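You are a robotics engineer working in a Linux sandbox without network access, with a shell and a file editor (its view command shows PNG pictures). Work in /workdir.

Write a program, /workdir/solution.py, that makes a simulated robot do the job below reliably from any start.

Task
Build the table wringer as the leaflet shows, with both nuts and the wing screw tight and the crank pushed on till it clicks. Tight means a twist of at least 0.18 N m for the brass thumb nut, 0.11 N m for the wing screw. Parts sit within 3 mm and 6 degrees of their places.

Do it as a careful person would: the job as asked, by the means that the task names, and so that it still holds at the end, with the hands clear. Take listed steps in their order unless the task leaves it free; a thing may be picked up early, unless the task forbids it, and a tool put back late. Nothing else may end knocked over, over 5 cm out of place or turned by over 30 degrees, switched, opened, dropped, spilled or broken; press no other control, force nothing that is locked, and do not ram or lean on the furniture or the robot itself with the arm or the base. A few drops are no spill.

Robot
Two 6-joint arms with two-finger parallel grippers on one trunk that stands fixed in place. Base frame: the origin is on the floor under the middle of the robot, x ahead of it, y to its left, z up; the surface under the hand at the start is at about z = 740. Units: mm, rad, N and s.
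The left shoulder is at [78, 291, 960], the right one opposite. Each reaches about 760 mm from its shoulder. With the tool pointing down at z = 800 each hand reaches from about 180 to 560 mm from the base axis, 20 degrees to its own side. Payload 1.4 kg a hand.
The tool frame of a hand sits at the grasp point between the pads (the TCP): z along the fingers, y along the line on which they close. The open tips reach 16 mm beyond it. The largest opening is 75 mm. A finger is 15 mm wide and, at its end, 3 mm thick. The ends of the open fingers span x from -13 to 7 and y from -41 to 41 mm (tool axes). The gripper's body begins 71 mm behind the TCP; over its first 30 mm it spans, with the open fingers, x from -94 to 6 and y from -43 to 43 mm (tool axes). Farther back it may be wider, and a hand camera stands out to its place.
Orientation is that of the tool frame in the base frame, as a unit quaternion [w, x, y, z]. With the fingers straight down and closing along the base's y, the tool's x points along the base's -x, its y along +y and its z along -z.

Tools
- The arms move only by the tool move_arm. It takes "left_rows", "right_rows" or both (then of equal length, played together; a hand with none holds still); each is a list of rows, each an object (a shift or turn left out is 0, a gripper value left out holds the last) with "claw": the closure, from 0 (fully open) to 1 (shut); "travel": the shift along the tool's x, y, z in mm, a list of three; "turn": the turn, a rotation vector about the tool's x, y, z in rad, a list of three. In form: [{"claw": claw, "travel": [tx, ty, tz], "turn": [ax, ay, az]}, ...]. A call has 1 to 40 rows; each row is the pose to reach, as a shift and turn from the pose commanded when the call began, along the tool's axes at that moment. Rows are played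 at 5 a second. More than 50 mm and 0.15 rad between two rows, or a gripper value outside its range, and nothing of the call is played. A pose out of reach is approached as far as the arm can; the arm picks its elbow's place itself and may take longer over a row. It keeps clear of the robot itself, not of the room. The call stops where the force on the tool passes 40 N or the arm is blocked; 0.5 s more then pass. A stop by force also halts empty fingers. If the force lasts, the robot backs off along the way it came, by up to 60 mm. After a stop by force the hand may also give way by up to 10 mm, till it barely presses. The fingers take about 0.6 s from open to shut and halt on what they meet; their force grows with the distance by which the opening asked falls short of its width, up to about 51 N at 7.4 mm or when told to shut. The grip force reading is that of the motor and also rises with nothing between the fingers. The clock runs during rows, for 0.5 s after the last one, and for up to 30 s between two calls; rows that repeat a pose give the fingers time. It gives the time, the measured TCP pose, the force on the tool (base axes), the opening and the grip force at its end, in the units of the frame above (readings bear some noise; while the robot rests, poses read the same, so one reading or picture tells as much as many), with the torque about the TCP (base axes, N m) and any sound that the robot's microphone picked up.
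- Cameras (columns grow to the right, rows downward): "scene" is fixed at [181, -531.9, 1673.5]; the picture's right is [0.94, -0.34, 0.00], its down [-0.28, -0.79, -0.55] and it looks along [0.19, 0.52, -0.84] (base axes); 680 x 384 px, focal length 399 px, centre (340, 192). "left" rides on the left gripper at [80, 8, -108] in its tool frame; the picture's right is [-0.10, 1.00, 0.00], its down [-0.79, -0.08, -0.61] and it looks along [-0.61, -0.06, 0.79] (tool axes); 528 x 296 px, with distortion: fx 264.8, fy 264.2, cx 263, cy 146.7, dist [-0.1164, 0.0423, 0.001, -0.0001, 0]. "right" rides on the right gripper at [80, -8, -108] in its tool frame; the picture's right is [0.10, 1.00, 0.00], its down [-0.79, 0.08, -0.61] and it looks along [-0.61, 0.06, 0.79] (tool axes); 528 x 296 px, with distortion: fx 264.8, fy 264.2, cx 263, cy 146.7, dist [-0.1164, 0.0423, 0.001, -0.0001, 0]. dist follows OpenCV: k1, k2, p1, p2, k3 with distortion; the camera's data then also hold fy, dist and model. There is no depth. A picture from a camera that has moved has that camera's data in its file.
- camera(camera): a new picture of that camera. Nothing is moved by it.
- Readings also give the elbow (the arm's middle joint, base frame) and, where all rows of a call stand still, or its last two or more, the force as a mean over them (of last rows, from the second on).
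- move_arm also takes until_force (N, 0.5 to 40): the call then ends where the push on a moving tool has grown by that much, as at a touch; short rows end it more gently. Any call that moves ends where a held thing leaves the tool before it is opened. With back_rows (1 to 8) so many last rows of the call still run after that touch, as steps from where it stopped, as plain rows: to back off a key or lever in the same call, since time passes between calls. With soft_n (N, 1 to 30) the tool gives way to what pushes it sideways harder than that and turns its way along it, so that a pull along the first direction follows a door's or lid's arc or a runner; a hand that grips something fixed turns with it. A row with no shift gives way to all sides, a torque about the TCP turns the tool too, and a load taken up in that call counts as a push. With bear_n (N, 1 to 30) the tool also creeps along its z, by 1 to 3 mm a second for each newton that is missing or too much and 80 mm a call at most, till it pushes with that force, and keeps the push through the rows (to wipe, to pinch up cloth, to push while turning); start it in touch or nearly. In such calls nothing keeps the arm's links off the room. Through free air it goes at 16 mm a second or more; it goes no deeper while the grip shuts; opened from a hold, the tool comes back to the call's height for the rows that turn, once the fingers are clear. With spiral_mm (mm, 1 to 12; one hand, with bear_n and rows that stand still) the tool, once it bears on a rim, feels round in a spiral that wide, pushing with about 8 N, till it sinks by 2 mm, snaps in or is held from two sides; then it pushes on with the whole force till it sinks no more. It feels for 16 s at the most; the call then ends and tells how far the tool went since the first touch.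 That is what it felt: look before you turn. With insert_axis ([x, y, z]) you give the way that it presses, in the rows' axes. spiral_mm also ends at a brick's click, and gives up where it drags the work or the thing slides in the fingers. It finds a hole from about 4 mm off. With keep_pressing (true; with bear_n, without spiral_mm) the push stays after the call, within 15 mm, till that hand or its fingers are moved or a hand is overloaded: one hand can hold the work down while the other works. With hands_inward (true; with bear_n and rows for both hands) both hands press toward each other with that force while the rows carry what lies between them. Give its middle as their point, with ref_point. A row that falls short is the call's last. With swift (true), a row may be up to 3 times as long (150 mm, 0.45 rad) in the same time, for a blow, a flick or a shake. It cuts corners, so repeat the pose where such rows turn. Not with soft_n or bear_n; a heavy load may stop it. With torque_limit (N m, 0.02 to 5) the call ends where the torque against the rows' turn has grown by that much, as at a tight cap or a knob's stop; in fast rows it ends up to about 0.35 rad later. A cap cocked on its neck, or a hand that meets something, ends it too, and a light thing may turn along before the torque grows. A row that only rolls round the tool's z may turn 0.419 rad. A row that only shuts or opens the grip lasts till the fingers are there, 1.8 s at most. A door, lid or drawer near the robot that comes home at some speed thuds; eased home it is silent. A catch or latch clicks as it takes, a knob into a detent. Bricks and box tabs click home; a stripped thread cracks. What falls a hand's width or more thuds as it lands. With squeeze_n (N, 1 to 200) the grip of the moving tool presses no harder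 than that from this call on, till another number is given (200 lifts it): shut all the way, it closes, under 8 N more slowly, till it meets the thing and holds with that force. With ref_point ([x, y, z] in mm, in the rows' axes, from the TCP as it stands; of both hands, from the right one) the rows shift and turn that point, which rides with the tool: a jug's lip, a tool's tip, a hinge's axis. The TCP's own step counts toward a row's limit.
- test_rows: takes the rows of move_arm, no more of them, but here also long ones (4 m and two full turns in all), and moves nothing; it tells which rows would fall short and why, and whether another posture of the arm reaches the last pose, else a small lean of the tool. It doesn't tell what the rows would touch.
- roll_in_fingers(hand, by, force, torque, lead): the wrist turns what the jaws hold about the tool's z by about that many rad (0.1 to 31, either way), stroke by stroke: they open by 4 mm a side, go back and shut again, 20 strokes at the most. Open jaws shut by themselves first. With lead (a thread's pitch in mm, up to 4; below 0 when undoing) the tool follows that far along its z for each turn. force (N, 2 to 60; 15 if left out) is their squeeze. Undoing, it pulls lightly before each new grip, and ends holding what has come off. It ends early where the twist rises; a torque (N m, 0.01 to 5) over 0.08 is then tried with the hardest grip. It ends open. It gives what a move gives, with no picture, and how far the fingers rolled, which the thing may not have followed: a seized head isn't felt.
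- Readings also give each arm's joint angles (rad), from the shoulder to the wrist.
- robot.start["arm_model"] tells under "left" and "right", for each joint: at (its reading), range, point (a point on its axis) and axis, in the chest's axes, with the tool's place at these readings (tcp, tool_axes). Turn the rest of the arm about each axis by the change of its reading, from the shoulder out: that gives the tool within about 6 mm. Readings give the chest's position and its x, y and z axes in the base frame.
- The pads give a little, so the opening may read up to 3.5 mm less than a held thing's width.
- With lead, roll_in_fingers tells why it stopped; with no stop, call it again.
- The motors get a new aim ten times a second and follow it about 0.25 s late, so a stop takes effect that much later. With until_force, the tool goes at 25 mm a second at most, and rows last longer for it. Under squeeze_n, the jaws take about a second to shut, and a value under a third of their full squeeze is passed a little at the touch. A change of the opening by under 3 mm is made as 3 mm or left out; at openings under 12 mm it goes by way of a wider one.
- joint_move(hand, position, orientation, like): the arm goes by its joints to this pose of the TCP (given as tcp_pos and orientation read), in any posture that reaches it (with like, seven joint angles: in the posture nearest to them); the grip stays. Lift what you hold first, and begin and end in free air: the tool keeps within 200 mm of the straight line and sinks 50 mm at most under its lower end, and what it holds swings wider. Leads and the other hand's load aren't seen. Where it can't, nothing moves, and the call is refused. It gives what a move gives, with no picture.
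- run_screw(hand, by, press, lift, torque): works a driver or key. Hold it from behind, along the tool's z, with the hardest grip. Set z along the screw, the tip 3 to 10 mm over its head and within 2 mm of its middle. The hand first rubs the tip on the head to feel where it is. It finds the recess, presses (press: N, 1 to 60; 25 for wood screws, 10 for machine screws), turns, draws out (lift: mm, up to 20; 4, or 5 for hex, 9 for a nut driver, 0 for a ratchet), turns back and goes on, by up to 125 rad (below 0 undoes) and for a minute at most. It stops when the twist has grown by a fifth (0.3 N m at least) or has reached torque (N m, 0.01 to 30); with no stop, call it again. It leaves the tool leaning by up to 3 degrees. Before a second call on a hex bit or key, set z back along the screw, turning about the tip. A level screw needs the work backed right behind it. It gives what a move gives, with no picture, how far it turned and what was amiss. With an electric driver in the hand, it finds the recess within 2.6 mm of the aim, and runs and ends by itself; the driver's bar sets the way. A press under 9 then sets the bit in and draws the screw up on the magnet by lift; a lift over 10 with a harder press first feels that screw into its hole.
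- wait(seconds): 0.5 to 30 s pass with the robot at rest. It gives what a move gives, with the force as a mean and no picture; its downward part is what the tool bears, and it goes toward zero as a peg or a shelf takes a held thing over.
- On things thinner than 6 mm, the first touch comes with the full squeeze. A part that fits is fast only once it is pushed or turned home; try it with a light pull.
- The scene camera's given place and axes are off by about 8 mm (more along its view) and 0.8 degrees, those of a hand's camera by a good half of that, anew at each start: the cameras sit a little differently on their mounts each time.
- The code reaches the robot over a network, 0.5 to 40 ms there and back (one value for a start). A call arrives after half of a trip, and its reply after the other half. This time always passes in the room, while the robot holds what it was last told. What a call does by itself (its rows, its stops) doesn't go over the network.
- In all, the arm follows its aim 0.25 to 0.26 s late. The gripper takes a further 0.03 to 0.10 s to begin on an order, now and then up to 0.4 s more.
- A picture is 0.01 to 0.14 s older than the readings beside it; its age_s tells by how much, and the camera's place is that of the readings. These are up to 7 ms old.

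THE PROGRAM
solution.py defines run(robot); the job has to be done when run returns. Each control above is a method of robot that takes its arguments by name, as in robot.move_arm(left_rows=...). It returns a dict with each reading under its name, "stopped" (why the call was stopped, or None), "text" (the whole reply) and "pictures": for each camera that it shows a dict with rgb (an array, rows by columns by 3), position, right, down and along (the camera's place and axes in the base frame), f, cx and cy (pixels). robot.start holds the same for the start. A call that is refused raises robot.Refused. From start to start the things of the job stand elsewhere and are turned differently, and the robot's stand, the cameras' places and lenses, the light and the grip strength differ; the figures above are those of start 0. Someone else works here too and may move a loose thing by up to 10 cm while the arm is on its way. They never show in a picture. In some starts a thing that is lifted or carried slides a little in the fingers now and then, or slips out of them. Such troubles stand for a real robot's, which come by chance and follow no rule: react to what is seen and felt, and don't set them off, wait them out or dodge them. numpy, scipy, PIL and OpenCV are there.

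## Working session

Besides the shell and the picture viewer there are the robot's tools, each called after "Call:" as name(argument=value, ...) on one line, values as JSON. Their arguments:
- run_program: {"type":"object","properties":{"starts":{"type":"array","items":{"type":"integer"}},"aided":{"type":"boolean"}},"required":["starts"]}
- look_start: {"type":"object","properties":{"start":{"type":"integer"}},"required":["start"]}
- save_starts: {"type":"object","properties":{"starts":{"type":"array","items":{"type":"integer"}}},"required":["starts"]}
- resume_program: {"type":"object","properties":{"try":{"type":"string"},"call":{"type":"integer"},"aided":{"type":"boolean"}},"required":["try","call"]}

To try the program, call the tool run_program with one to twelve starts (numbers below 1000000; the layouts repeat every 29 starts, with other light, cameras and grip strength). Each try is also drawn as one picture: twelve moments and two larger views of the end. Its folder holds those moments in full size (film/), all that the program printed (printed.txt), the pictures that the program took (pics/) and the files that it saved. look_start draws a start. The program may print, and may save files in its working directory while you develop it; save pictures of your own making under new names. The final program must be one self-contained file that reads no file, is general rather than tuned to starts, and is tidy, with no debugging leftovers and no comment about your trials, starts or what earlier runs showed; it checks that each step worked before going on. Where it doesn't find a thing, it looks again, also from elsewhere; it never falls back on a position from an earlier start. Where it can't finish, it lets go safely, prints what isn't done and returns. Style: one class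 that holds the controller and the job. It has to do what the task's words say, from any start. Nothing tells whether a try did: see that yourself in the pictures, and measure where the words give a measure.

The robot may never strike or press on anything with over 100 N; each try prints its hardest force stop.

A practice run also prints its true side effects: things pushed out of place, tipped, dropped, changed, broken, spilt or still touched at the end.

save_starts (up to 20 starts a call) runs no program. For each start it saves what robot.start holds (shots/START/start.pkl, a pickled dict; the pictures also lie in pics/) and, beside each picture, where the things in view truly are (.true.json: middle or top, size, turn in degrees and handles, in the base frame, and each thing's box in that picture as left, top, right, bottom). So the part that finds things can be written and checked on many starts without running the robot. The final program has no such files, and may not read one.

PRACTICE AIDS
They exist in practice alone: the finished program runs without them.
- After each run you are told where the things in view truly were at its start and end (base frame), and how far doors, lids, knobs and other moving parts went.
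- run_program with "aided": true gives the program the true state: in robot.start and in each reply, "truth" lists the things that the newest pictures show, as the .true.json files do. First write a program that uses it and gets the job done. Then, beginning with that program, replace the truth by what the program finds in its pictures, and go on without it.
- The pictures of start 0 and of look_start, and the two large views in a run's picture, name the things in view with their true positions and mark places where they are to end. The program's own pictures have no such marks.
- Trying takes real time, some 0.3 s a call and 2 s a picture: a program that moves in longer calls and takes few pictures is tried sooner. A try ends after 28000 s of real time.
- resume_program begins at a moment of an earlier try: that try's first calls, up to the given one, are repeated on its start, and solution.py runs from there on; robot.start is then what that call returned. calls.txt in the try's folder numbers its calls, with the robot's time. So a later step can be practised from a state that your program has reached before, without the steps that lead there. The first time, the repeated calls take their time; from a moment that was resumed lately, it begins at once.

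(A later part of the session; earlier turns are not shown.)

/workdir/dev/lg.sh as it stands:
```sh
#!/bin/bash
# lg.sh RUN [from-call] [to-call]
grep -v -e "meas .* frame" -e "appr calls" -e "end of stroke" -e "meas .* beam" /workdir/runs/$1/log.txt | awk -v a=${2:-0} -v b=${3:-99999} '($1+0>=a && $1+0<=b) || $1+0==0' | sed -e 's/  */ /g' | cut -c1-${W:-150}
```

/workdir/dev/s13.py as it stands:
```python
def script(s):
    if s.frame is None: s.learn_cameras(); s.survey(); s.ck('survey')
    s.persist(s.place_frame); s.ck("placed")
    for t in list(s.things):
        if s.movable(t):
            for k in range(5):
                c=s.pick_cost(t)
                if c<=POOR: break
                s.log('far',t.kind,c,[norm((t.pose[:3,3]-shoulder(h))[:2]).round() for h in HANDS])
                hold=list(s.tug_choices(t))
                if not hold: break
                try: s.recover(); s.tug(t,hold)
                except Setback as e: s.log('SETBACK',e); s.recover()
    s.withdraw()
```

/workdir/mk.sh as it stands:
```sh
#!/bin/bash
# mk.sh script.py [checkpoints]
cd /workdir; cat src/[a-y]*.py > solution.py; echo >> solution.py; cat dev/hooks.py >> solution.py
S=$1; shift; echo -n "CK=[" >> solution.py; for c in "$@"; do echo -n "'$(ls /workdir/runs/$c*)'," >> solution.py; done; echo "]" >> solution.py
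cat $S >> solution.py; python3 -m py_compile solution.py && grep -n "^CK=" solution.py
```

```bash
cd /workdir; cat dev/hooks.py; ./mk.sh dev/s13.py
```

```text
# development hooks, appended to the concatenated source
import pickle as _pk, time as _t, os as _os, traceback as _tb, glob as _glob
np.set_printoptions(suppress=True,precision=1,linewidth=200)
class _Count:
    def __init__(s,r,n): s._r=r; s.n=n; s.Refused=r.Refused; s.start=r.start; s.truth=None
    def __getattr__(s,k):
        f=getattr(s._r,k)
        def g(**a):
            s.n+=1; r=f(**a); s.truth=r.get('truth') or s.truth; return r
        return g
class _P(_pk.Pickler):
    def persistent_id(s,o):
        if isinstance(o,Record):
            for k,m in SHAPES.items():
                if o is m: return k
            for i,st in enumerate(STEPS):
                for j,m in enumerate(st):
                    if o is m: return (i,j)
class _U(_pk.Unpickler):
    def persistent_load(s,k): return SHAPES[k] if isinstance(k,str) else STEPS[k[0]][k[1]]
def LOG(*a):
    with open('log.txt','a') as f: print(*a,file=f)
def dd(T): v=untwist(T); return f'{v[:3]} {v[3:]/DEG}'
class Dev(Wringer):
    def __init__(s,robot,ck=None):
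        s.npic=0; s.last=None
        if ck:
            s.__dict__.update(_U(open(ck,'rb')).load()); s.robot=_Count(robot,s.n); s.npic=0; s.__dict__.setdefault('clicked',False); s.__dict__.setdefault('bearable',POOR); s.__dict__.setdefault('mishaps',{h:[] for h in HANDS})
            for t in s.things: t.__dict__.setdefault('sits',bool(t.seat)); t.__dict__.setdefault('unsure',False); t.__dict__.setdefault('snags',0)
            s.__dict__.setdefault('jolted',set()); s.__dict__.setdefault('shaken',False); s.__dict__.setdefault('station',s.frame.pose); [t.__dict__.setdefault(k,False) for t in s.things for k in ('askew','begun')]
        else: super().__init__(_Count(robot,0))
        s.t0=_t.process_time()
    def log(s,*a): LOG(f"{s.robot.n} {s.reply['time']:.0f}s",*a)
    def ck(s,name):
        s.n=s.robot.n; d={k:v for k,v in s.__dict__.items() if k not in('robot','last')}; d['reply']={k:v for k,v in s.reply.items() if k not in('pictures',)}
        _P(open(f'ck{s.n:04d}_{name}.pkl','wb')).dump(d); s.log('CK',name,f'cpu {_t.process_time()-s.t0:.0f} rss {__import__("resource").getrusage(0).ru_maxrss//1024}')
    def call(s,c,**a):
        r=super().call(c,**a); t=r['text'].split('head pan')[0]
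        if r['stopped'] or c!='move_arm' or 'reach' in t or 'hear' in t or 'sound' in t.lower(): s.log('  >',c,'|',' '.join(l for l in t.split('\n') if not l.startswith(('left_','right_','chest','time:','left j','right j')))[:260])
        return r
    def flush(s):
        pic=s.last
        if pic is None: return
        s.last=None; im=cv2.resize((255*(pic.rgb/255.)**.8).astype('u1'),None,fx=2,fy=2,interpolation=cv2.INTER_CUBIC)
        for f in pic.fits:
            if f.count:
                for u,ok in zip(f.uv,f.edges.found): cv2.circle(im,tuple((((u+.5)*2-.5)*16).astype(int)),12,(0,255,255) if ok else (255,0,255),-1,cv2.LINE_AA,4)
        cv2.putText(im,f'{pic.n} {pic.hand}',(4,20),0,.6,(255,0,255),2); _os.makedirs('ov',exist_ok=True); cv2.imwrite(f'ov/{pic.n:04d}.jpg',im[...,::-1],[1,90])
        _P(open(f'ov/{pic.n:04d}.pkl','wb')).dump(dict(pic={**{k:v for k,v in vars(pic).items() if k not in('odds','fits','rgb')},'rgb':pic.rgb.astype('u1')},state=pic.state))
    def snap(s): 
        import copy
        return dict(things=[copy.copy(t) for t in s.things],errors=copy.deepcopy(s.errors),cov=s.cov.astype('f4'),mount=s.mount,seen_at=dict(s.seen_at),truth=s.robot.truth)
    def look(s,h):
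        s.flush(); p=super().look(h); p.fits=[]; p.n=s.robot.n; p.state=s.snap(); s.last=p; return p
    def note(s,pic,f):
        if f.count: f.uv=project(pic,apply(f.T,f.edges.points)); pic.fits.append(f)
    def measure(s,pic,th,*a,**k):
        T0=inv(s.eye(pic))@th.pose; f=super().measure(pic,th,*a,**k); s.note(pic,f)
        if s.table is not None: s.log(f'  meas {pic.n} {th.kind} share {f.share:.2f} n {f.count:.0f} sur {f.surprise:.0f} {"" if f.good else "BAD"}',dd(inv(T0)@f.T))
        return f
    def check_load(s,h,pic,*a,**k):
        th=s.load[h]; g=th.gripped; f=super().check_load(h,pic,*a,**k); s.note(pic,f); s.log(f'  load {pic.n} {th.kind} share {f.share:.2f} n {f.count:.0f} w {s.width(h)}',dd(th.held@inv(g))); return f
    def plan(s,th,goal,*a,**k):
        t=_t.process_time(); L=super().plan(th,goal,*a,**k); g=GRIPS[th.kind]
        for l in L:
            k=norm((g.poses-l.grip).reshape(-1,16)).argmin(); s.log(f'PLAN {th.kind} {l.hand} cost {l.cost:.1f} tilt {g.tilts[k]} lean {g.leans[k]} at',apply(l.grip,[0,0,9]),l.start.pose[:3,3],'->',l.end.poses[l.last][:3,3],f'cpu {_t.process_time()-t:.1f}')
        return L
    def approach(s,h,T,*a,**k):
        n=s.robot.n; r=super().approach(h,T,*a,**k); s.log(f'  appr calls {s.robot.n-n} miss',(s.tool(h)-T)[:3,3],'F',s.reply[h+'_force']); return r
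    def route(s,h,g,*a,**k):
        t=_t.process_time(); r=super().route(h,g,*a,**k); t=_t.process_time()-t
        if t>1 or r is None: s.log(f'  route cpu {t:.1f} rows',None if r is None else len(r))
        return r
    def go(s,h,g,*a,**k):
        super().go(h,g,*a,**k); m=(s.reading(h)-s.order[h])[:3,3]
        if norm(m[:2])>7 or abs(m[2])>10: s.log('  ARRIVAL',h,m)
    def tug(s,th,ch):
        b=min(ch,key=lambda c:c.cost+min(s.cost_there(th,c.way),8))
        h,T=b.hand,b.tool; p=th.pose[:3,3].copy(); s.log('TUG',th.kind,h,b.sort.manner,p,'way',b.way,'z',(100*T[:3,2]).round(),'y',(100*T[:3,1]).round(),'reach',round(float(s.reach(h,T)),3),'tip',apply(inv(th.pose)@T,[1,0,16])); s.verb=1
        try: super().tug(th,[b])
        finally: s.verb=0
        s.log('  tugged to',th.pose[:3,3],round(yaw_of(th.pose)/DEG))
    def swing(s,e,a,h,g,w):
        want=s.frame.pose@swinging(e,a,1.); s.log('SWING',e,round(a/DEG),h,w,dd(g)); super().swing(e,a,h,g,w); s.log('  frame',s.frame.pose[:2,3],round(yaw_of(s.frame.pose)/DEG),'miss',dd(inv(want)@s.frame.pose)); s.ck('swing')
    def walks(s,*b):
        W=super().walks(*b); s.log('walks',len(W),*[(round(float(w.cost),1),[(int(e),round(a/DEG)) for e,a in w.swings],[t.kind for t in w.in_way],w.pose[:2,3].round(),round(yaw_of(w.pose)/DEG)) for w in W[:1]]); return W
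    def move(s,h,*a,**k):
        r=super().move(h,*a,**k)
        if getattr(s,'verb',0): s.log('    mv',dd(inv(s.order[h])@s.reading(h)),'dz',round((s.reading(h)-s.order[h])[2,3],1),'F',s.reply[h+'_force'],s.reply[h+'_torque'],s.width(h))
        return r
    def gauge(s,pic,th,hs):
        global seek
        o=seek; F=[]
        def sk(*a,**k): F.append(o(*a,**k)); return F[-1]
        seek=sk; h=super().gauge(pic,th,hs); seek=o
        f=max(F,key=lambda f:f.share*(f.count>=12)); s.note(pic,f)
        s.log(f'  GAUGE {pic.n} {th.kind}',*h,' '.join(f'{f.share:.2f}/{f.count:.0f}' for f in F[:5]),untwist(inv(s.frame.pose@th.seat.pose)@s.eye(pic)@f.T)[3:]/DEG); return h
    def advance(s,leg,*a,**k):
        r=super().advance(leg,*a,**k); s.trace=getattr(s,'trace',[])+[s.offset(leg)]; return r
    def creep(s,leg,ax,mm,*a,**k):
        s.trace=[s.offset(leg)]; r=super().creep(leg,ax,mm,*a,**k); s.log(f'  creep to {mm:.1f}',r,' '.join('%.1f,%.1f,%.1f'%tuple(o) for o in s.trace[:1]+s.trace[1:][-5:]),'F',s.reply[leg.hand+'_force']); return r
    def feel(s,leg,*a,**k): o=s.offset(leg); r=super().feel(leg,*a,**k); s.log('  FEEL',r,o,s.offset(leg),s.reply[leg.hand+'_force']); return r
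    def recover(s):
        if any(s.load.values()) or any(t.lost for t in s.things): s.log('RECOVER')
        super().recover()
    def set_fingers(s,h,o,**k):
        if k.get('squeeze_n')==200: s.log('    end of stroke tq',s.reply[h+'_torque'][2],'F',s.reply[h+'_force'],s.width(h))
        super().set_fingers(h,o,**k)
        if o==0 and not k: s.log('  shut',s.width(h),s.reply[h+'_force'])
    def install(s,sp):
        s.log('INSTALL',sp.kind,sp.pose[:3,3])
        try: super().install(sp)
        except Setback as e: s.log('SETBACK',e); raise
        s.ck(sp.kind.replace(' ','')); s.done=getattr(s,'done',0)+1
    def job(s,upto=99):
        if s.frame is None: s.learn_cameras(); s.survey(); s.ck('survey')
        if not any(t.seat for t in s.things): s.persist(s.place_frame); s.ck('placed')
        L=[sp for st in STEPS for sp in st]; n=sum(bool(t.seat) for t in s.things)
        for sp in L[n-getattr(s,'redo',0):upto]: s.persist(s.install,sp)
        if upto>50:
            for sp in STEPS[-3][:1]+STEPS[-2]: s.persist(s.review,sp)
        s.log('DONE'); s.withdraw(); print('BUILT')
    def next_walk(s):
        t=_t.process_time()
        try: return super().next_walk()
        finally: s.log(f'next_walk cpu {_t.process_time()-t:.0f}')
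    def dump(s):
        for t in s.things: s.log('   ',t.kind,apply(t.pose,t.model.middle),round(yaw_of(t.pose)/DEG),'lost' if t.lost else '')
def run(robot):
    ck=None
    if robot.start['time']>0: ck=min(CK,key=lambda f:abs(_U(open(f,'rb')).load()['reply']['time']-robot.start['time']))
    assert ck or robot.start['time']==0
    s=Dev(robot,ck)
    try: script(s)
    except Exception: LOG(_tb.format_exc()); print('CRASH',_tb.format_exc().strip().split(chr(10))[-1]); s.ck('crash')
    s.flush()
3135:CK=[]
```

Call:
run_program(starts=[251,239,257,244,232,254])

```text
start 251: the program ran to its end; ended at 389 s after 196 calls; force stops 0; side effects: none; picture: runs/044_start251/film.png
truly, at the start (base frame, mm): wringer frame middle [506.0, 104.0, 849.0], turned 111.0 degrees; drip pan middle [254.0, 553.0, 750.0], turned -87.0 degrees; bronze bearing middle [284.0, 425.0, 751.0], turned 161.0 degrees; pressure block middle [216.0, -140.0, 753.0], turned 101.0 degrees; bronze bearing middle [563.0, 291.0, 751.0], turned -121.0 degrees; pressure block middle [341.0, -42.0, 753.0], turned 112.0 degrees; wooden roller middle [437.0, 460.0, 770.0], turned -19.0 degrees; top roller middle [518.0, 442.0, 770.0], turned 161.0 degrees; leaf spring middle [278.0, 120.0, 750.0], turned -96.0 degrees; top beam middle [196.0, 113.0, 750.0], turned -90.0 degrees; steel collar middle [274.0, -118.0, 746.0], turned 50.0 degrees; feed board middle [428.0, -130.0, 746.0], turned -88.0 degrees; cloth guide middle [326.0, 143.0, 751.0], turned -94.0 degrees; steel collar middle [322.0, -158.0, 746.0], turned 141.0 degrees; feed board middle [563.0, -343.0, 746.0], turned 84.0 degrees; cloth guide middle [473.0, -339.0, 751.0], turned 109.0 degrees
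truly, at the end (base frame, mm): wringer frame middle [411.0, 76.0, 849.0], turned 67.0 degrees; drip pan middle [254.0, 553.0, 750.0], turned -87.0 degrees; bronze bearing middle [284.0, 425.0, 751.0], turned 161.0 degrees; pressure block middle [216.0, -140.0, 753.0], turned 101.0 degrees; bronze bearing middle [563.0, 291.0, 751.0], turned -121.0 degrees; pressure block middle [374.0, -183.0, 753.0], turned 149.0 degrees; wooden roller middle [437.0, 460.0, 770.0], turned -19.0 degrees; top roller middle [518.0, 442.0, 770.0], turned 161.0 degrees; leaf spring middle [347.0, 478.0, 750.0], turned 89.0 degrees; top beam middle [230.0, 22.0, 750.0], turned -104.0 degrees; steel collar middle [274.0, -118.0, 746.0], turned 50.0 degrees; feed board middle [342.0, -482.0, 746.0], turned -180.0 degrees; cloth guide middle [284.0, 179.0, 751.0], turned 84.0 degrees; steel collar middle [322.0, -158.0, 746.0], turned 141.0 degrees; feed board middle [563.0, -343.0, 746.0], turned 84.0 degrees; cloth guide middle [473.0, -339.0, 751.0], turned 109.0 degrees

start 239: the program ran to its end; ended at 297 s after 135 calls; force stops 0; side effects: none; picture: runs/044_start239/film.png
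truly, at the start (base frame, mm): wringer frame middle [465.0, 65.0, 849.0], turned -68.0 degrees; drip pan middle [318.0, 445.0, 750.0], turned -88.0 degrees; bronze bearing middle [250.0, 306.0, 751.0], turned -148.0 degrees; pressure block middle [261.0, -222.0, 753.0], turned -66.0 degrees; bronze bearing middle [243.0, 167.0, 751.0], turned -76.0 degrees; pressure block middle [286.0, 238.0, 753.0], turned -2.0 degrees; wooden roller middle [434.0, 364.0, 770.0], turned 0.0 degrees; top roller middle [516.0, 374.0, 770.0], turned -180.0 degrees; leaf spring middle [276.0, 2.0, 750.0], turned -89.0 degrees; top beam middle [201.0, -37.0, 750.0], turned -93.0 degrees; steel collar middle [491.0, -321.0, 746.0], turned 152.0 degrees; feed board middle [380.0, -196.0, 746.0], turned -106.0 degrees; cloth guide middle [623.0, -133.0, 751.0], turned -52.0 degrees; steel collar middle [201.0, -193.0, 746.0], turned -10.0 degrees; feed board middle [488.0, -208.0, 746.0], turned -82.0 degrees; brass thumb nut middle [466.0, -452.0, 748.0], turned 137.0 degrees
truly, at the end (base frame, mm): wringer frame middle [382.0, 28.0, 849.0], turned -108.0 degrees; drip pan middle [318.0, 445.0, 750.0], turned -88.0 degrees; bronze bearing middle [250.0, 306.0, 751.0], turned -148.0 degrees; bronze bearing middle [243.0, 167.0, 751.0], turned -76.0 degrees; pressure block middle [286.0, 238.0, 753.0], turned -2.0 degrees; wooden roller middle [434.0, 364.0, 770.0], turned 0.0 degrees; top roller middle [516.0, 374.0, 770.0], turned -180.0 degrees; leaf spring middle [348.0, -418.0, 750.0], turned -150.0 degrees; top beam middle [234.0, -28.0, 750.0], turned -97.0 degrees; steel collar middle [491.0, -321.0, 746.0], turned 152.0 degrees; feed board middle [289.0, -539.0, 746.0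], turned -179.0 degrees; cloth guide middle [623.0, -133.0, 751.0], turned -52.0 degrees; feed board middle [488.0, -208.0, 746.0], turned -82.0 degrees; brass thumb nut middle [466.0, -452.0, 748.0], turned 137.0 degrees; brass thumb nut middle [391.0, -482.0, 748.0], turned -149.0 degrees; wing screw middle [669.0, -351.0, 748.0], turned -78.0 degrees

start 257: the program ran to its end; ended at 430 s after 205 calls; force stops 0; side effects: none; picture: runs/044_start257/film.png
truly, at the start (base frame, mm): wringer frame middle [465.0, 2.0, 849.0], turned 87.0 degrees; drip pan middle [265.0, 445.0, 750.0], turned -100.0 degrees; bronze bearing middle [371.0, 160.0, 751.0], turned 4.0 degrees; pressure block middle [192.0, -112.0, 753.0], turned 133.0 degrees; bronze bearing middle [545.0, 220.0, 751.0], turned -136.0 degrees; pressure block middle [582.0, -36.0, 753.0], turned 102.0 degrees; wooden roller middle [412.0, 388.0, 770.0], turned 0.0 degrees; top roller middle [494.0, 398.0, 770.0], turned -180.0 degrees; leaf spring middle [322.0, 115.0, 750.0], turned 95.0 degrees; top beam middle [209.0, 216.0, 750.0], turned 92.0 degrees; steel collar middle [228.0, -162.0, 746.0], turned -50.0 degrees; feed board middle [543.0, -363.0, 746.0], turned -176.0 degrees; cloth guide middle [631.0, -102.0, 751.0], turned 64.0 degrees; steel collar middle [260.0, -94.0, 746.0], turned 31.0 degrees; feed board middle [580.0, -206.0, 746.0], turned 3.0 degrees; cloth guide middle [344.0, -408.0, 751.0], turned 94.0 degrees
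truly, at the end (base frame, mm): wringer frame middle [408.0, -3.0, 849.0], turned 63.0 degrees; drip pan middle [265.0, 445.0, 750.0], turned -100.0 degrees; bronze bearing middle [351.0, 243.0, 751.0], turned 0.0 degrees; pressure block middle [218.0, -101.0, 753.0], turned 137.0 degrees; bronze bearing middle [545.0, 220.0, 751.0], turned -136.0 degrees; pressure block middle [521.0, -39.0, 753.0], turned 79.0 degrees; wooden roller middle [412.0, 388.0, 770.0], turned 0.0 degrees; top roller middle [494.0, 398.0, 770.0], turned -180.0 degrees; leaf spring middle [291.0, 182.0, 750.0], turned 90.0 degrees; top beam middle [214.0, 198.0, 750.0], turned 87.0 degrees; steel collar middle [228.0, -162.0, 746.0], turned -50.0 degrees; feed board middle [543.0, -363.0, 746.0], turned -176.0 degrees; cloth guide middle [631.0, -102.0, 751.0], turned 64.0 degrees; steel collar middle [381.0, -357.0, 746.0], turned -30.0 degrees; feed board middle [580.0, -206.0, 746.0], turned 3.0 degrees; cloth guide middle [344.0, -408.0, 751.0], turned 94.0 degrees
Setback: the bearing slipped in the fingers.

start 244: the program ran to its end; ended at 1051 s after 462 calls; force stops 0; side effects: none; picture: runs/044_start244/film.png
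truly, at the start (base frame, mm): wringer frame middle [573.0, -86.0, 849.0], turned -97.0 degrees; drip pan middle [402.0, 400.0, 750.0], turned 106.0 degrees; bronze bearing middle [436.0, 250.0, 751.0], turned 74.0 degrees; pressure block middle [384.0, -258.0, 753.0], turned 84.0 degrees; bronze bearing middle [369.0, 243.0, 751.0], turned -60.0 degrees; pressure block middle [406.0, -175.0, 753.0], turned -41.0 degrees; wooden roller middle [561.0, 220.0, 770.0], turned -18.0 degrees; top roller middle [642.0, 204.0, 770.0], turned 162.0 degrees; leaf spring middle [464.0, -76.0, 750.0], turned -88.0 degrees; top beam middle [391.0, -14.0, 750.0], turned -89.0 degrees; steel collar middle [450.0, 87.0, 746.0], turned 13.0 degrees; feed board middle [570.0, -315.0, 746.0], turned -88.0 degrees; cloth guide middle [677.0, -257.0, 751.0], turned -67.0 degrees; steel collar middle [715.0, -137.0, 746.0], turned -166.0 degrees; feed board middle [713.0, -418.0, 746.0], turned 25.0 degrees; cloth guide middle [632.0, -585.0, 751.0], turned 154.0 degrees
truly, at the end (base frame, mm): wringer frame middle [430.0, -152.0, 849.0], turned -134.0 degrees; drip pan middle [402.0, 400.0, 750.0], turned 106.0 degrees; bronze bearing middle [436.0, 250.0, 751.0], turned 74.0 degrees; pressure block middle [365.0, -387.0, 753.0], turned 180.0 degrees; bronze bearing middle [369.0, 243.0, 751.0], turned -60.0 degrees; pressure block middle [364.0, 150.0, 753.0], turned -89.0 degrees; wooden roller middle [561.0, 220.0, 770.0], turned -18.0 degrees; top roller middle [642.0, 204.0, 770.0], turned 162.0 degrees; leaf spring middle [513.0, 426.0, 750.0], turned 90.0 degrees; top beam middle [440.0, -596.0, 750.0], turned 165.0 degrees; steel collar middle [450.0, 87.0, 746.0],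 turned 13.0 degrees; feed board middle [576.0, 454.0, 746.0], turned 90.0 degrees; cloth guide middle [677.0, -257.0, 751.0], turned -67.0 degrees; steel collar middle [614.0, -243.0, 746.0], turned -168.0 degrees; feed board middle [679.0, -396.0, 746.0], turned 25.0 degrees; cloth guide middle [632.0, -585.0, 751.0], turned 154.0 degrees
Setback: the right hand was stopped: stopped in row 11 (right hand): the arm was blocked; the commanded pose is now the measured one.
Setback: the right hand was stopped: stopped in row 4 (right hand): the force on the tool changed by as much as was asked; the commanded pose now lies on the row's line, as far along as the tool got.
Setback: the right hand was stopped: stopped in row 4 (right hand): the force on the tool changed by as much as was asked; the commanded pose now lies on the row's line, as far along as the tool got.
Setback: the right hand was stopped: stopped in row 4 (right hand): the force on the tool changed by as much as was asked; the commanded pose now lies on the row's line, as far along as the tool got.
Setback: the right hand was stopped: stopped in row 4 (right hand): the force on the tool changed by as much as was asked; the commanded pose now lies on the row's line, as far along as the tool got.
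Setback: the nut slipped in the fingers.
Setback: the right hand was stopped: stopped in row 4 (right hand): the force on the tool changed by as much as was asked; the commanded pose now lies on the row's line, as far along as the tool got.
Setback: the right hand was stopped: stopped in row 4 (right hand): the force on the tool changed by as much as was asked; the commanded pose now lies on the row's line, as far along as the tool got.

start 232: the program ran to its end; ended at 323 s after 153 calls; force stops 0; side effects: none; picture: runs/044_start232/film.png
truly, at the start (base frame, mm): wringer frame middle [526.0, 91.0, 849.0], turned 67.0 degrees; drip pan middle [339.0, 459.0, 750.0], turned -113.0 degrees; bronze bearing middle [317.0, 242.0, 751.0], turned -118.0 degrees; pressure block middle [446.0, -363.0, 753.0], turned 83.0 degrees; bronze bearing middle [497.0, 273.0, 751.0], turned -80.0 degrees; pressure block middle [262.0, -145.0, 753.0], turned -23.0 degrees; wooden roller middle [493.0, 433.0, 770.0], turned -11.0 degrees; top roller middle [575.0, 427.0, 770.0], turned 169.0 degrees; leaf spring middle [354.0, 53.0, 750.0], turned -90.0 degrees; top beam middle [294.0, 88.0, 750.0], turned -93.0 degrees; steel collar middle [292.0, -355.0, 746.0], turned 101.0 degrees; feed board middle [471.0, -166.0, 746.0], turned -87.0 degrees; cloth guide middle [267.0, -210.0, 751.0], turned 142.0 degrees; steel collar middle [532.0, -188.0, 746.0], turned -20.0 degrees; feed board middle [597.0, -189.0, 746.0], turned -85.0 degrees; cloth guide middle [489.0, -281.0, 751.0], turned 111.0 degrees
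truly, at the end (base frame, mm): wringer frame middle [435.0, 138.0, 849.0], turned 23.0 degrees; drip pan middle [339.0, 459.0, 750.0], turned -113.0 degrees; bronze bearing middle [317.0, 242.0, 751.0], turned -118.0 degrees; pressure block middle [446.0, -363.0, 753.0], turned 83.0 degrees; bronze bearing middle [404.0, 299.0, 751.0], turned -61.0 degrees; pressure block middle [262.0, -145.0, 753.0], turned -23.0 degrees; wooden roller middle [493.0, 433.0, 770.0], turned -11.0 degrees; top roller middle [575.0, 427.0, 770.0], turned 169.0 degrees; leaf spring middle [369.0, -423.0, 750.0], turned 180.0 degrees; top beam middle [365.0, -480.0, 750.0], turned 180.0 degrees; feed board middle [471.0, -166.0, 746.0], turned -87.0 degrees; steel collar middle [532.0, -188.0, 746.0], turned -20.0 degrees; feed board middle [564.0, -60.0, 746.0], turned -80.0 degrees; cloth guide middle [489.0, -281.0, 751.0], turned 111.0 degrees; brass thumb nut middle [306.0, -91.0, 748.0], turned 50.0 degrees; brass thumb nut middle [368.0, -157.0, 748.0], turned -139.0 degrees
Setback: the spring is not where it was.

start 254: the program ran to its end; ended at 504 s after 221 calls; force stops 0; side effects: none; picture: runs/044_start254/film.png
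truly, at the start (base frame, mm): wringer frame middle [519.0, 52.0, 849.0], turned -91.0 degrees; drip pan middle [438.0, 443.0, 750.0], turned -89.0 degrees; bronze bearing middle [673.0, 123.0, 751.0], turned 129.0 degrees; pressure block middle [394.0, -235.0, 753.0], turned -166.0 degrees; bronze bearing middle [323.0, 236.0, 751.0], turned -179.0 degrees; pressure block middle [688.0, -247.0, 753.0], turned -98.0 degrees; wooden roller middle [574.0, 350.0, 770.0], turned -9.0 degrees; top roller middle [656.0, 347.0, 770.0], turned 171.0 degrees; leaf spring middle [393.0, -23.0, 750.0], turned -89.0 degrees; top beam middle [329.0, 43.0, 750.0], turned -95.0 degrees; steel collar middle [284.0, -144.0, 746.0], turned -154.0 degrees; feed board middle [517.0, -202.0, 746.0], turned -82.0 degrees; cloth guide middle [436.0, -100.0, 751.0], turned 74.0 degrees; steel collar middle [683.0, -387.0, 746.0], turned 122.0 degrees; feed board middle [620.0, -255.0, 746.0], turned -85.0 degrees; cloth guide middle [458.0, -444.0, 751.0], turned 135.0 degrees
truly, at the end (base frame, mm): wringer frame middle [377.0, 69.0, 849.0], turned -116.0 degrees; drip pan middle [438.0, 443.0, 750.0], turned -89.0 degrees; bronze bearing middle [450.0, 273.0, 751.0], turned 137.0 degrees; pressure block middle [394.0, -235.0, 753.0], turned -166.0 degrees; bronze bearing middle [323.0, 236.0, 751.0], turned -179.0 degrees; pressure block middle [688.0, -247.0, 753.0], turned -98.0 degrees; wooden roller middle [574.0, 350.0, 770.0], turned -9.0 degrees; top roller middle [656.0, 347.0, 770.0], turned 171.0 degrees; leaf spring middle [332.0, 482.0, 750.0], turned 91.0 degrees; top beam middle [398.0, -481.0, 750.0], turned 150.0 degrees; steel collar middle [284.0, -144.0,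 746.0], turned -154.0 degrees; feed board middle [517.0, -202.0, 746.0], turned -82.0 degrees; cloth guide middle [436.0, -100.0, 751.0], turned 74.0 degrees; steel collar middle [683.0, -387.0, 746.0], turned 122.0 degrees; feed board middle [617.0, -332.0, 746.0], turned -76.0 degrees; cloth guide middle [458.0, -444.0, 751.0], turned 135.0 degrees
```

```bash
cd /workdir; cat dev/l.sh; for r in 251 239 257 232 254; do echo == $r; grep -E "TUG|tugged|far|SETBACK|RECOVER|slipp" runs/044_start$r/log.txt | cut -c1-170; done
```

```text
#!/bin/bash
W=${W:-170} /workdir/dev/lg.sh "$@" | grep -v -E "Traceback|File|\^|~|^ |^$|During handling|<run_path>|   mv| mv "
== 251
120 236s far beam inf [np.float64(228.0), np.float64(434.0)]
120 236s TUG beam left press and pinch [191.6 113.6 740. ] way [ -0. -60.   0.] z [   0.    0. -100.] y [  0. 100.   0.] reach 0.507 tip [ 0.  -0.5 23. ]
137 263s RECOVER
142 271s   tugged to [186.6  89.1 740. ] 90
142 271s far beam inf [np.float64(246.0), np.float64(409.0)]
142 271s TUG beam right press and pinch [186.6  89.1 740. ] way [ 7.8 29.   0. ] z [   0.    0. -100.] y [ -1. 100.   0.] reach 0.554 tip [-0.  -0.5 23. ]
156 301s   tugged to [186.6 113.5 740. ] 90
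156 301s far beam inf [np.float64(225.0), np.float64(432.0)]
156 301s TUG beam left press [186.6 113.5 740. ] way [ 45.  -77.9   0. ] z [   0.    0. -100.] y [-34.  94.   0.] reach 0.299 tip [ 70.2 -12.5  23. ]
168 330s   tugged to [214.4  55.5 740. ] 77
168 330s far beam inf [np.float64(289.0), np.float64(388.0)]
168 330s TUG beam left press and pinch [214.4  55.5 740. ] way [  7.8 -29.    0. ] z [   0.    0. -100.] y [23. 97.  0.] reach 0.779 tip [ 0.  -0.5 23. ]
180 350s   tugged to [216.5  35.8 740. ] 77
180 350s far beam inf [np.float64(307.0), np.float64(370.0)]
180 350s TUG beam right press and pinch [216.5  35.8 740. ] way [ 21.2 -21.2   0. ] z [   0.    0. -100.] y [23. 97.  0.] reach 0.69 tip [ 0.  -0.5 23. ]
194 380s   tugged to [226.4  21.3 740. ] 76
== 239
86 162s far beam inf [np.float64(365.0), np.float64(292.0)]
86 162s TUG beam left press and pinch [192.9 -39.9 740. ] way [ 7.8 29.   0. ] z [-23. -25. -94.] y [-73.  68.   0.] reach 0.308 tip [ 0.6 -0.5 24.9]
98 196s   tugged to [198.5 -21.5 740. ] 84
98 196s far beam inf [np.float64(350.0), np.float64(311.0)]
98 196s TUG beam right press and pinch [198.5 -21.5 740. ] way [21.2 21.2  0. ] z [-25. -24. -94.] y [-69.  72.   0.] reach 0.412 tip [ 0.6 -0.5 24.9]
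109 225s   tugged to [212.7  -1.9 740. ] 80
109 225s far beam inf [np.float64(338.0), np.float64(335.0)]
109 225s TUG beam left press and pinch [212.7  -1.9 740. ] way [ 15. -26.   0.] z [ -9.  15. -98.] y [87. 50.  0.] reach 0.589 tip [-0.4 -0.4 24. ]
122 258s   tugged to [223.2 -16.2 740. ] 84
122 258s far beam inf [np.float64(356.0), np.float64(327.0)]
122 258s TUG beam right press and pinch [223.2 -16.2 740. ] way [ -0. -30.   0.] z [   0.    0. -100.] y [-96.  27.   0.] reach 0.633 tip [ 0.5 -0.1 23. ]
133 288s   tugged to [228.1 -31.4 740. ] 83
== 257
82 171s RECOVER
118 244s far beam inf [np.float64(162.0), np.float64(533.0)]
118 244s TUG beam left press and pinch [197.8 214.6 740. ] way [ 15.5 -58.    0. ] z [   0.    0. -100.] y [-20.  98.   0.] reach 0.262 tip [ 0.1 -0.5 23. ]
131 269s   tugged to [203.5 167.3 740. ] 88
131 269s far beam inf [np.float64(195.0), np.float64(489.0)]
131 269s TUG beam left press and pinch [203.5 167.3 740. ] way [15. 26.  0.] z [   0.    0. -100.] y [  4. 100.   0.] reach 0.4 tip [ 0.  -0.5 23. ]
141 287s   tugged to [211.2 185.7 740. ] 87
141 287s far beam inf [np.float64(190.0), np.float64(509.0)]
141 287s TUG beam left press and pinch [211.2 185.7 740. ] way [  7.8 -29.    0. ] z [   0.    0. -100.] y [-61.  79.   0.] reach 0.298 tip [ 0.3 -0.4 23. ]
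152 307s   tugged to [210.1 172.4 740. ] 86
152 307s far beam inf [np.float64(197.0), np.float64(496.0)]
152 307s TUG beam right press and pinch [210.1 172.4 740. ] way [-26. -15.   0.] z [   0.    0. -100.] y [  6. 100.   0.] reach 0.171 tip [ 0.  -0.5 23. ]
168 339s   tugged to [203.2 169.1 740. ] 87
168 339s far beam inf [np.float64(194.0), np.float64(490.0)]
168 339s TUG beam right press and pinch [203.2 169.1 740. ] way [ 0. 30.  0.] z [-13.  12. -98.] y [69. 73.  0.] reach 0.142 tip [-0.4 -0.4 24. ]
181 360s   tugged to [203.6 196.9 740. ] 86
181 360s far block inf [np.float64(431.0), np.float64(222.0)]
181 360s TUG block left pinch [ 180.4 -114.   740. ] way [26. 15.  0.] z [-17.  -1. -98.] y [ -6. 100.   0.] reach 0.493 tip [-1.  -1.2 17. ]
192 394s   tugged to [ 206.4 -101.5  740. ] 137
192 394s far block inf [np.float64(613.0), np.float64(574.0)]
192 394s TUG block right pinch [570.8 -38.6 740. ] way [-60.   0.   0.] z [ 50.  -7. -87.] y [13. 99.  0.] reach 0.214 tip [-0.8 -2.1 18.8]
203 422s   tugged to [510.3 -41.3 740. ] 79
== 232
51 100s RECOVER
116 236s far board inf [np.float64(725.0), np.float64(549.0)]
116 236s TUG board right shove [ 597.6 -186.4  740. ] way [-7.8 29.   0. ] z [ 27. -58. -77.] y [91. 42.  0.] reach 0.132 tip [-109.7   -0.6    6.5]
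125 256s RECOVER
130 270s   tugged to [ 593.1 -169.   740. ] 95
130 270s far board inf [np.float64(710.0), np.float64(549.0)]
130 270s TUG board right shove [ 593.1 -169.   740. ] way [  0. 120.   0.] z [ 20.  78. -59.] y [-97.  25.   0.] reach 0.076 tip [-96.4  -0.9   7.4]
139 288s   tugged to [592.6 -52.3 740. ] 90
139 288s far board inf [np.float64(639.0), np.float64(587.0)]
139 288s TUG board right shove [592.6 -52.3 740. ] way [-30.   0.   0.] z [ 63.  12. -77.] y [-18.  98.   0.] reach 0.132 tip [  0.3 -45.8   6.5]
146 302s RECOVER
151 314s   tugged to [563.9 -56.  740. ] 101
== 254
136 305s far board inf [np.float64(791.0), np.float64(563.0)]
136 305s TUG board right shove [ 621.4 -256.9  740. ] way [ -7.8 -29.    0. ] z [ 17.  62. -77.] y [-97.  26.   0.] reach 0.157 tip [109.7  -0.6   6.5]
146 336s RECOVER
151 349s   tugged to [ 615.9 -277.4  740. ] 95
151 349s far board inf [np.float64(801.0), np.float64(556.0)]
151 349s TUG board right shove [ 615.9 -277.4  740. ] way [-7.8 29.   0. ] z [ 27. -58. -77.] y [90. 43.  0.] reach 0.207 tip [-109.7   -0.6    6.5]
160 367s RECOVER
164 375s   tugged to [ 612.4 -255.8  740. ] 96
164 375s far board inf [np.float64(784.0), np.float64(554.0)]
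164 375s TUG board right shove [ 612.4 -255.8  740. ] way [ -7.8 -29.    0. ] z [  4.  17. -98.] y [ 97. -24.   0.] reach 0.063 tip [107.5   0.2   4. ]
173 392s   tugged to [ 605.4 -285.   740. ] 97
173 392s far board inf [np.float64(800.0), np.float64(546.0)]
173 392s TUG board right shove [ 605.4 -285.   740. ] way [ -0. -30.   0.] z [ 32. -63. -71.] y [89. 46.  0.] reach 0.1 tip [97.  -0.7  6.9]
180 406s   tugged to [ 609.6 -308.3  740. ] 102
180 406s far board inf [np.float64(820.0), np.float64(550.0)]
180 406s TUG board right shove [ 609.6 -308.3  740. ] way [  7.8 -29.    0. ] z [  9. -15. -98.] y [-85. -52.   0.] reach 0.176 tip [99.5  0.2  4. ]
189 427s   tugged to [ 618.  -330.4  740. ] 104
189 427s far screw inf [np.float64(942.0), np.float64(589.0)]
189 427s TUG screw right pinch [ 630.  -449.8  747.8] way [-86.9  23.3   0. ] z [ 46.  19. -87.] y [-37.  93.   0.] reach 0.194 tip [ 0.6 -2.5 46.9]
198 450s   tugged to [ 510.  -410.9  747.8] 13
198 450s far bearing inf [np.float64(643.0), np.float64(747.0)]
198 450s TUG bearing left pinch [677.3 120.9 740. ] way [-181.9  105.     0. ] z [ 55. -33. -77.] y [51. 86.  0.] reach 0.131 tip [-0.7 -0.3  9.5]
211 483s   tugged to [498.1 227.8 740. ] 137
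211 483s far bearing inf [np.float64(444.0), np.float64(686.0)]
211 483s TUG bearing left pinch [498.1 227.8 740. ] way [-42.4  42.4   0. ] z [ 19. -18. -97.] y [69. 73.  0.] reach 0.734 tip [0.3 0.  7.4]
219 499s   tugged to [456.2 272.1 740. ] 137
```

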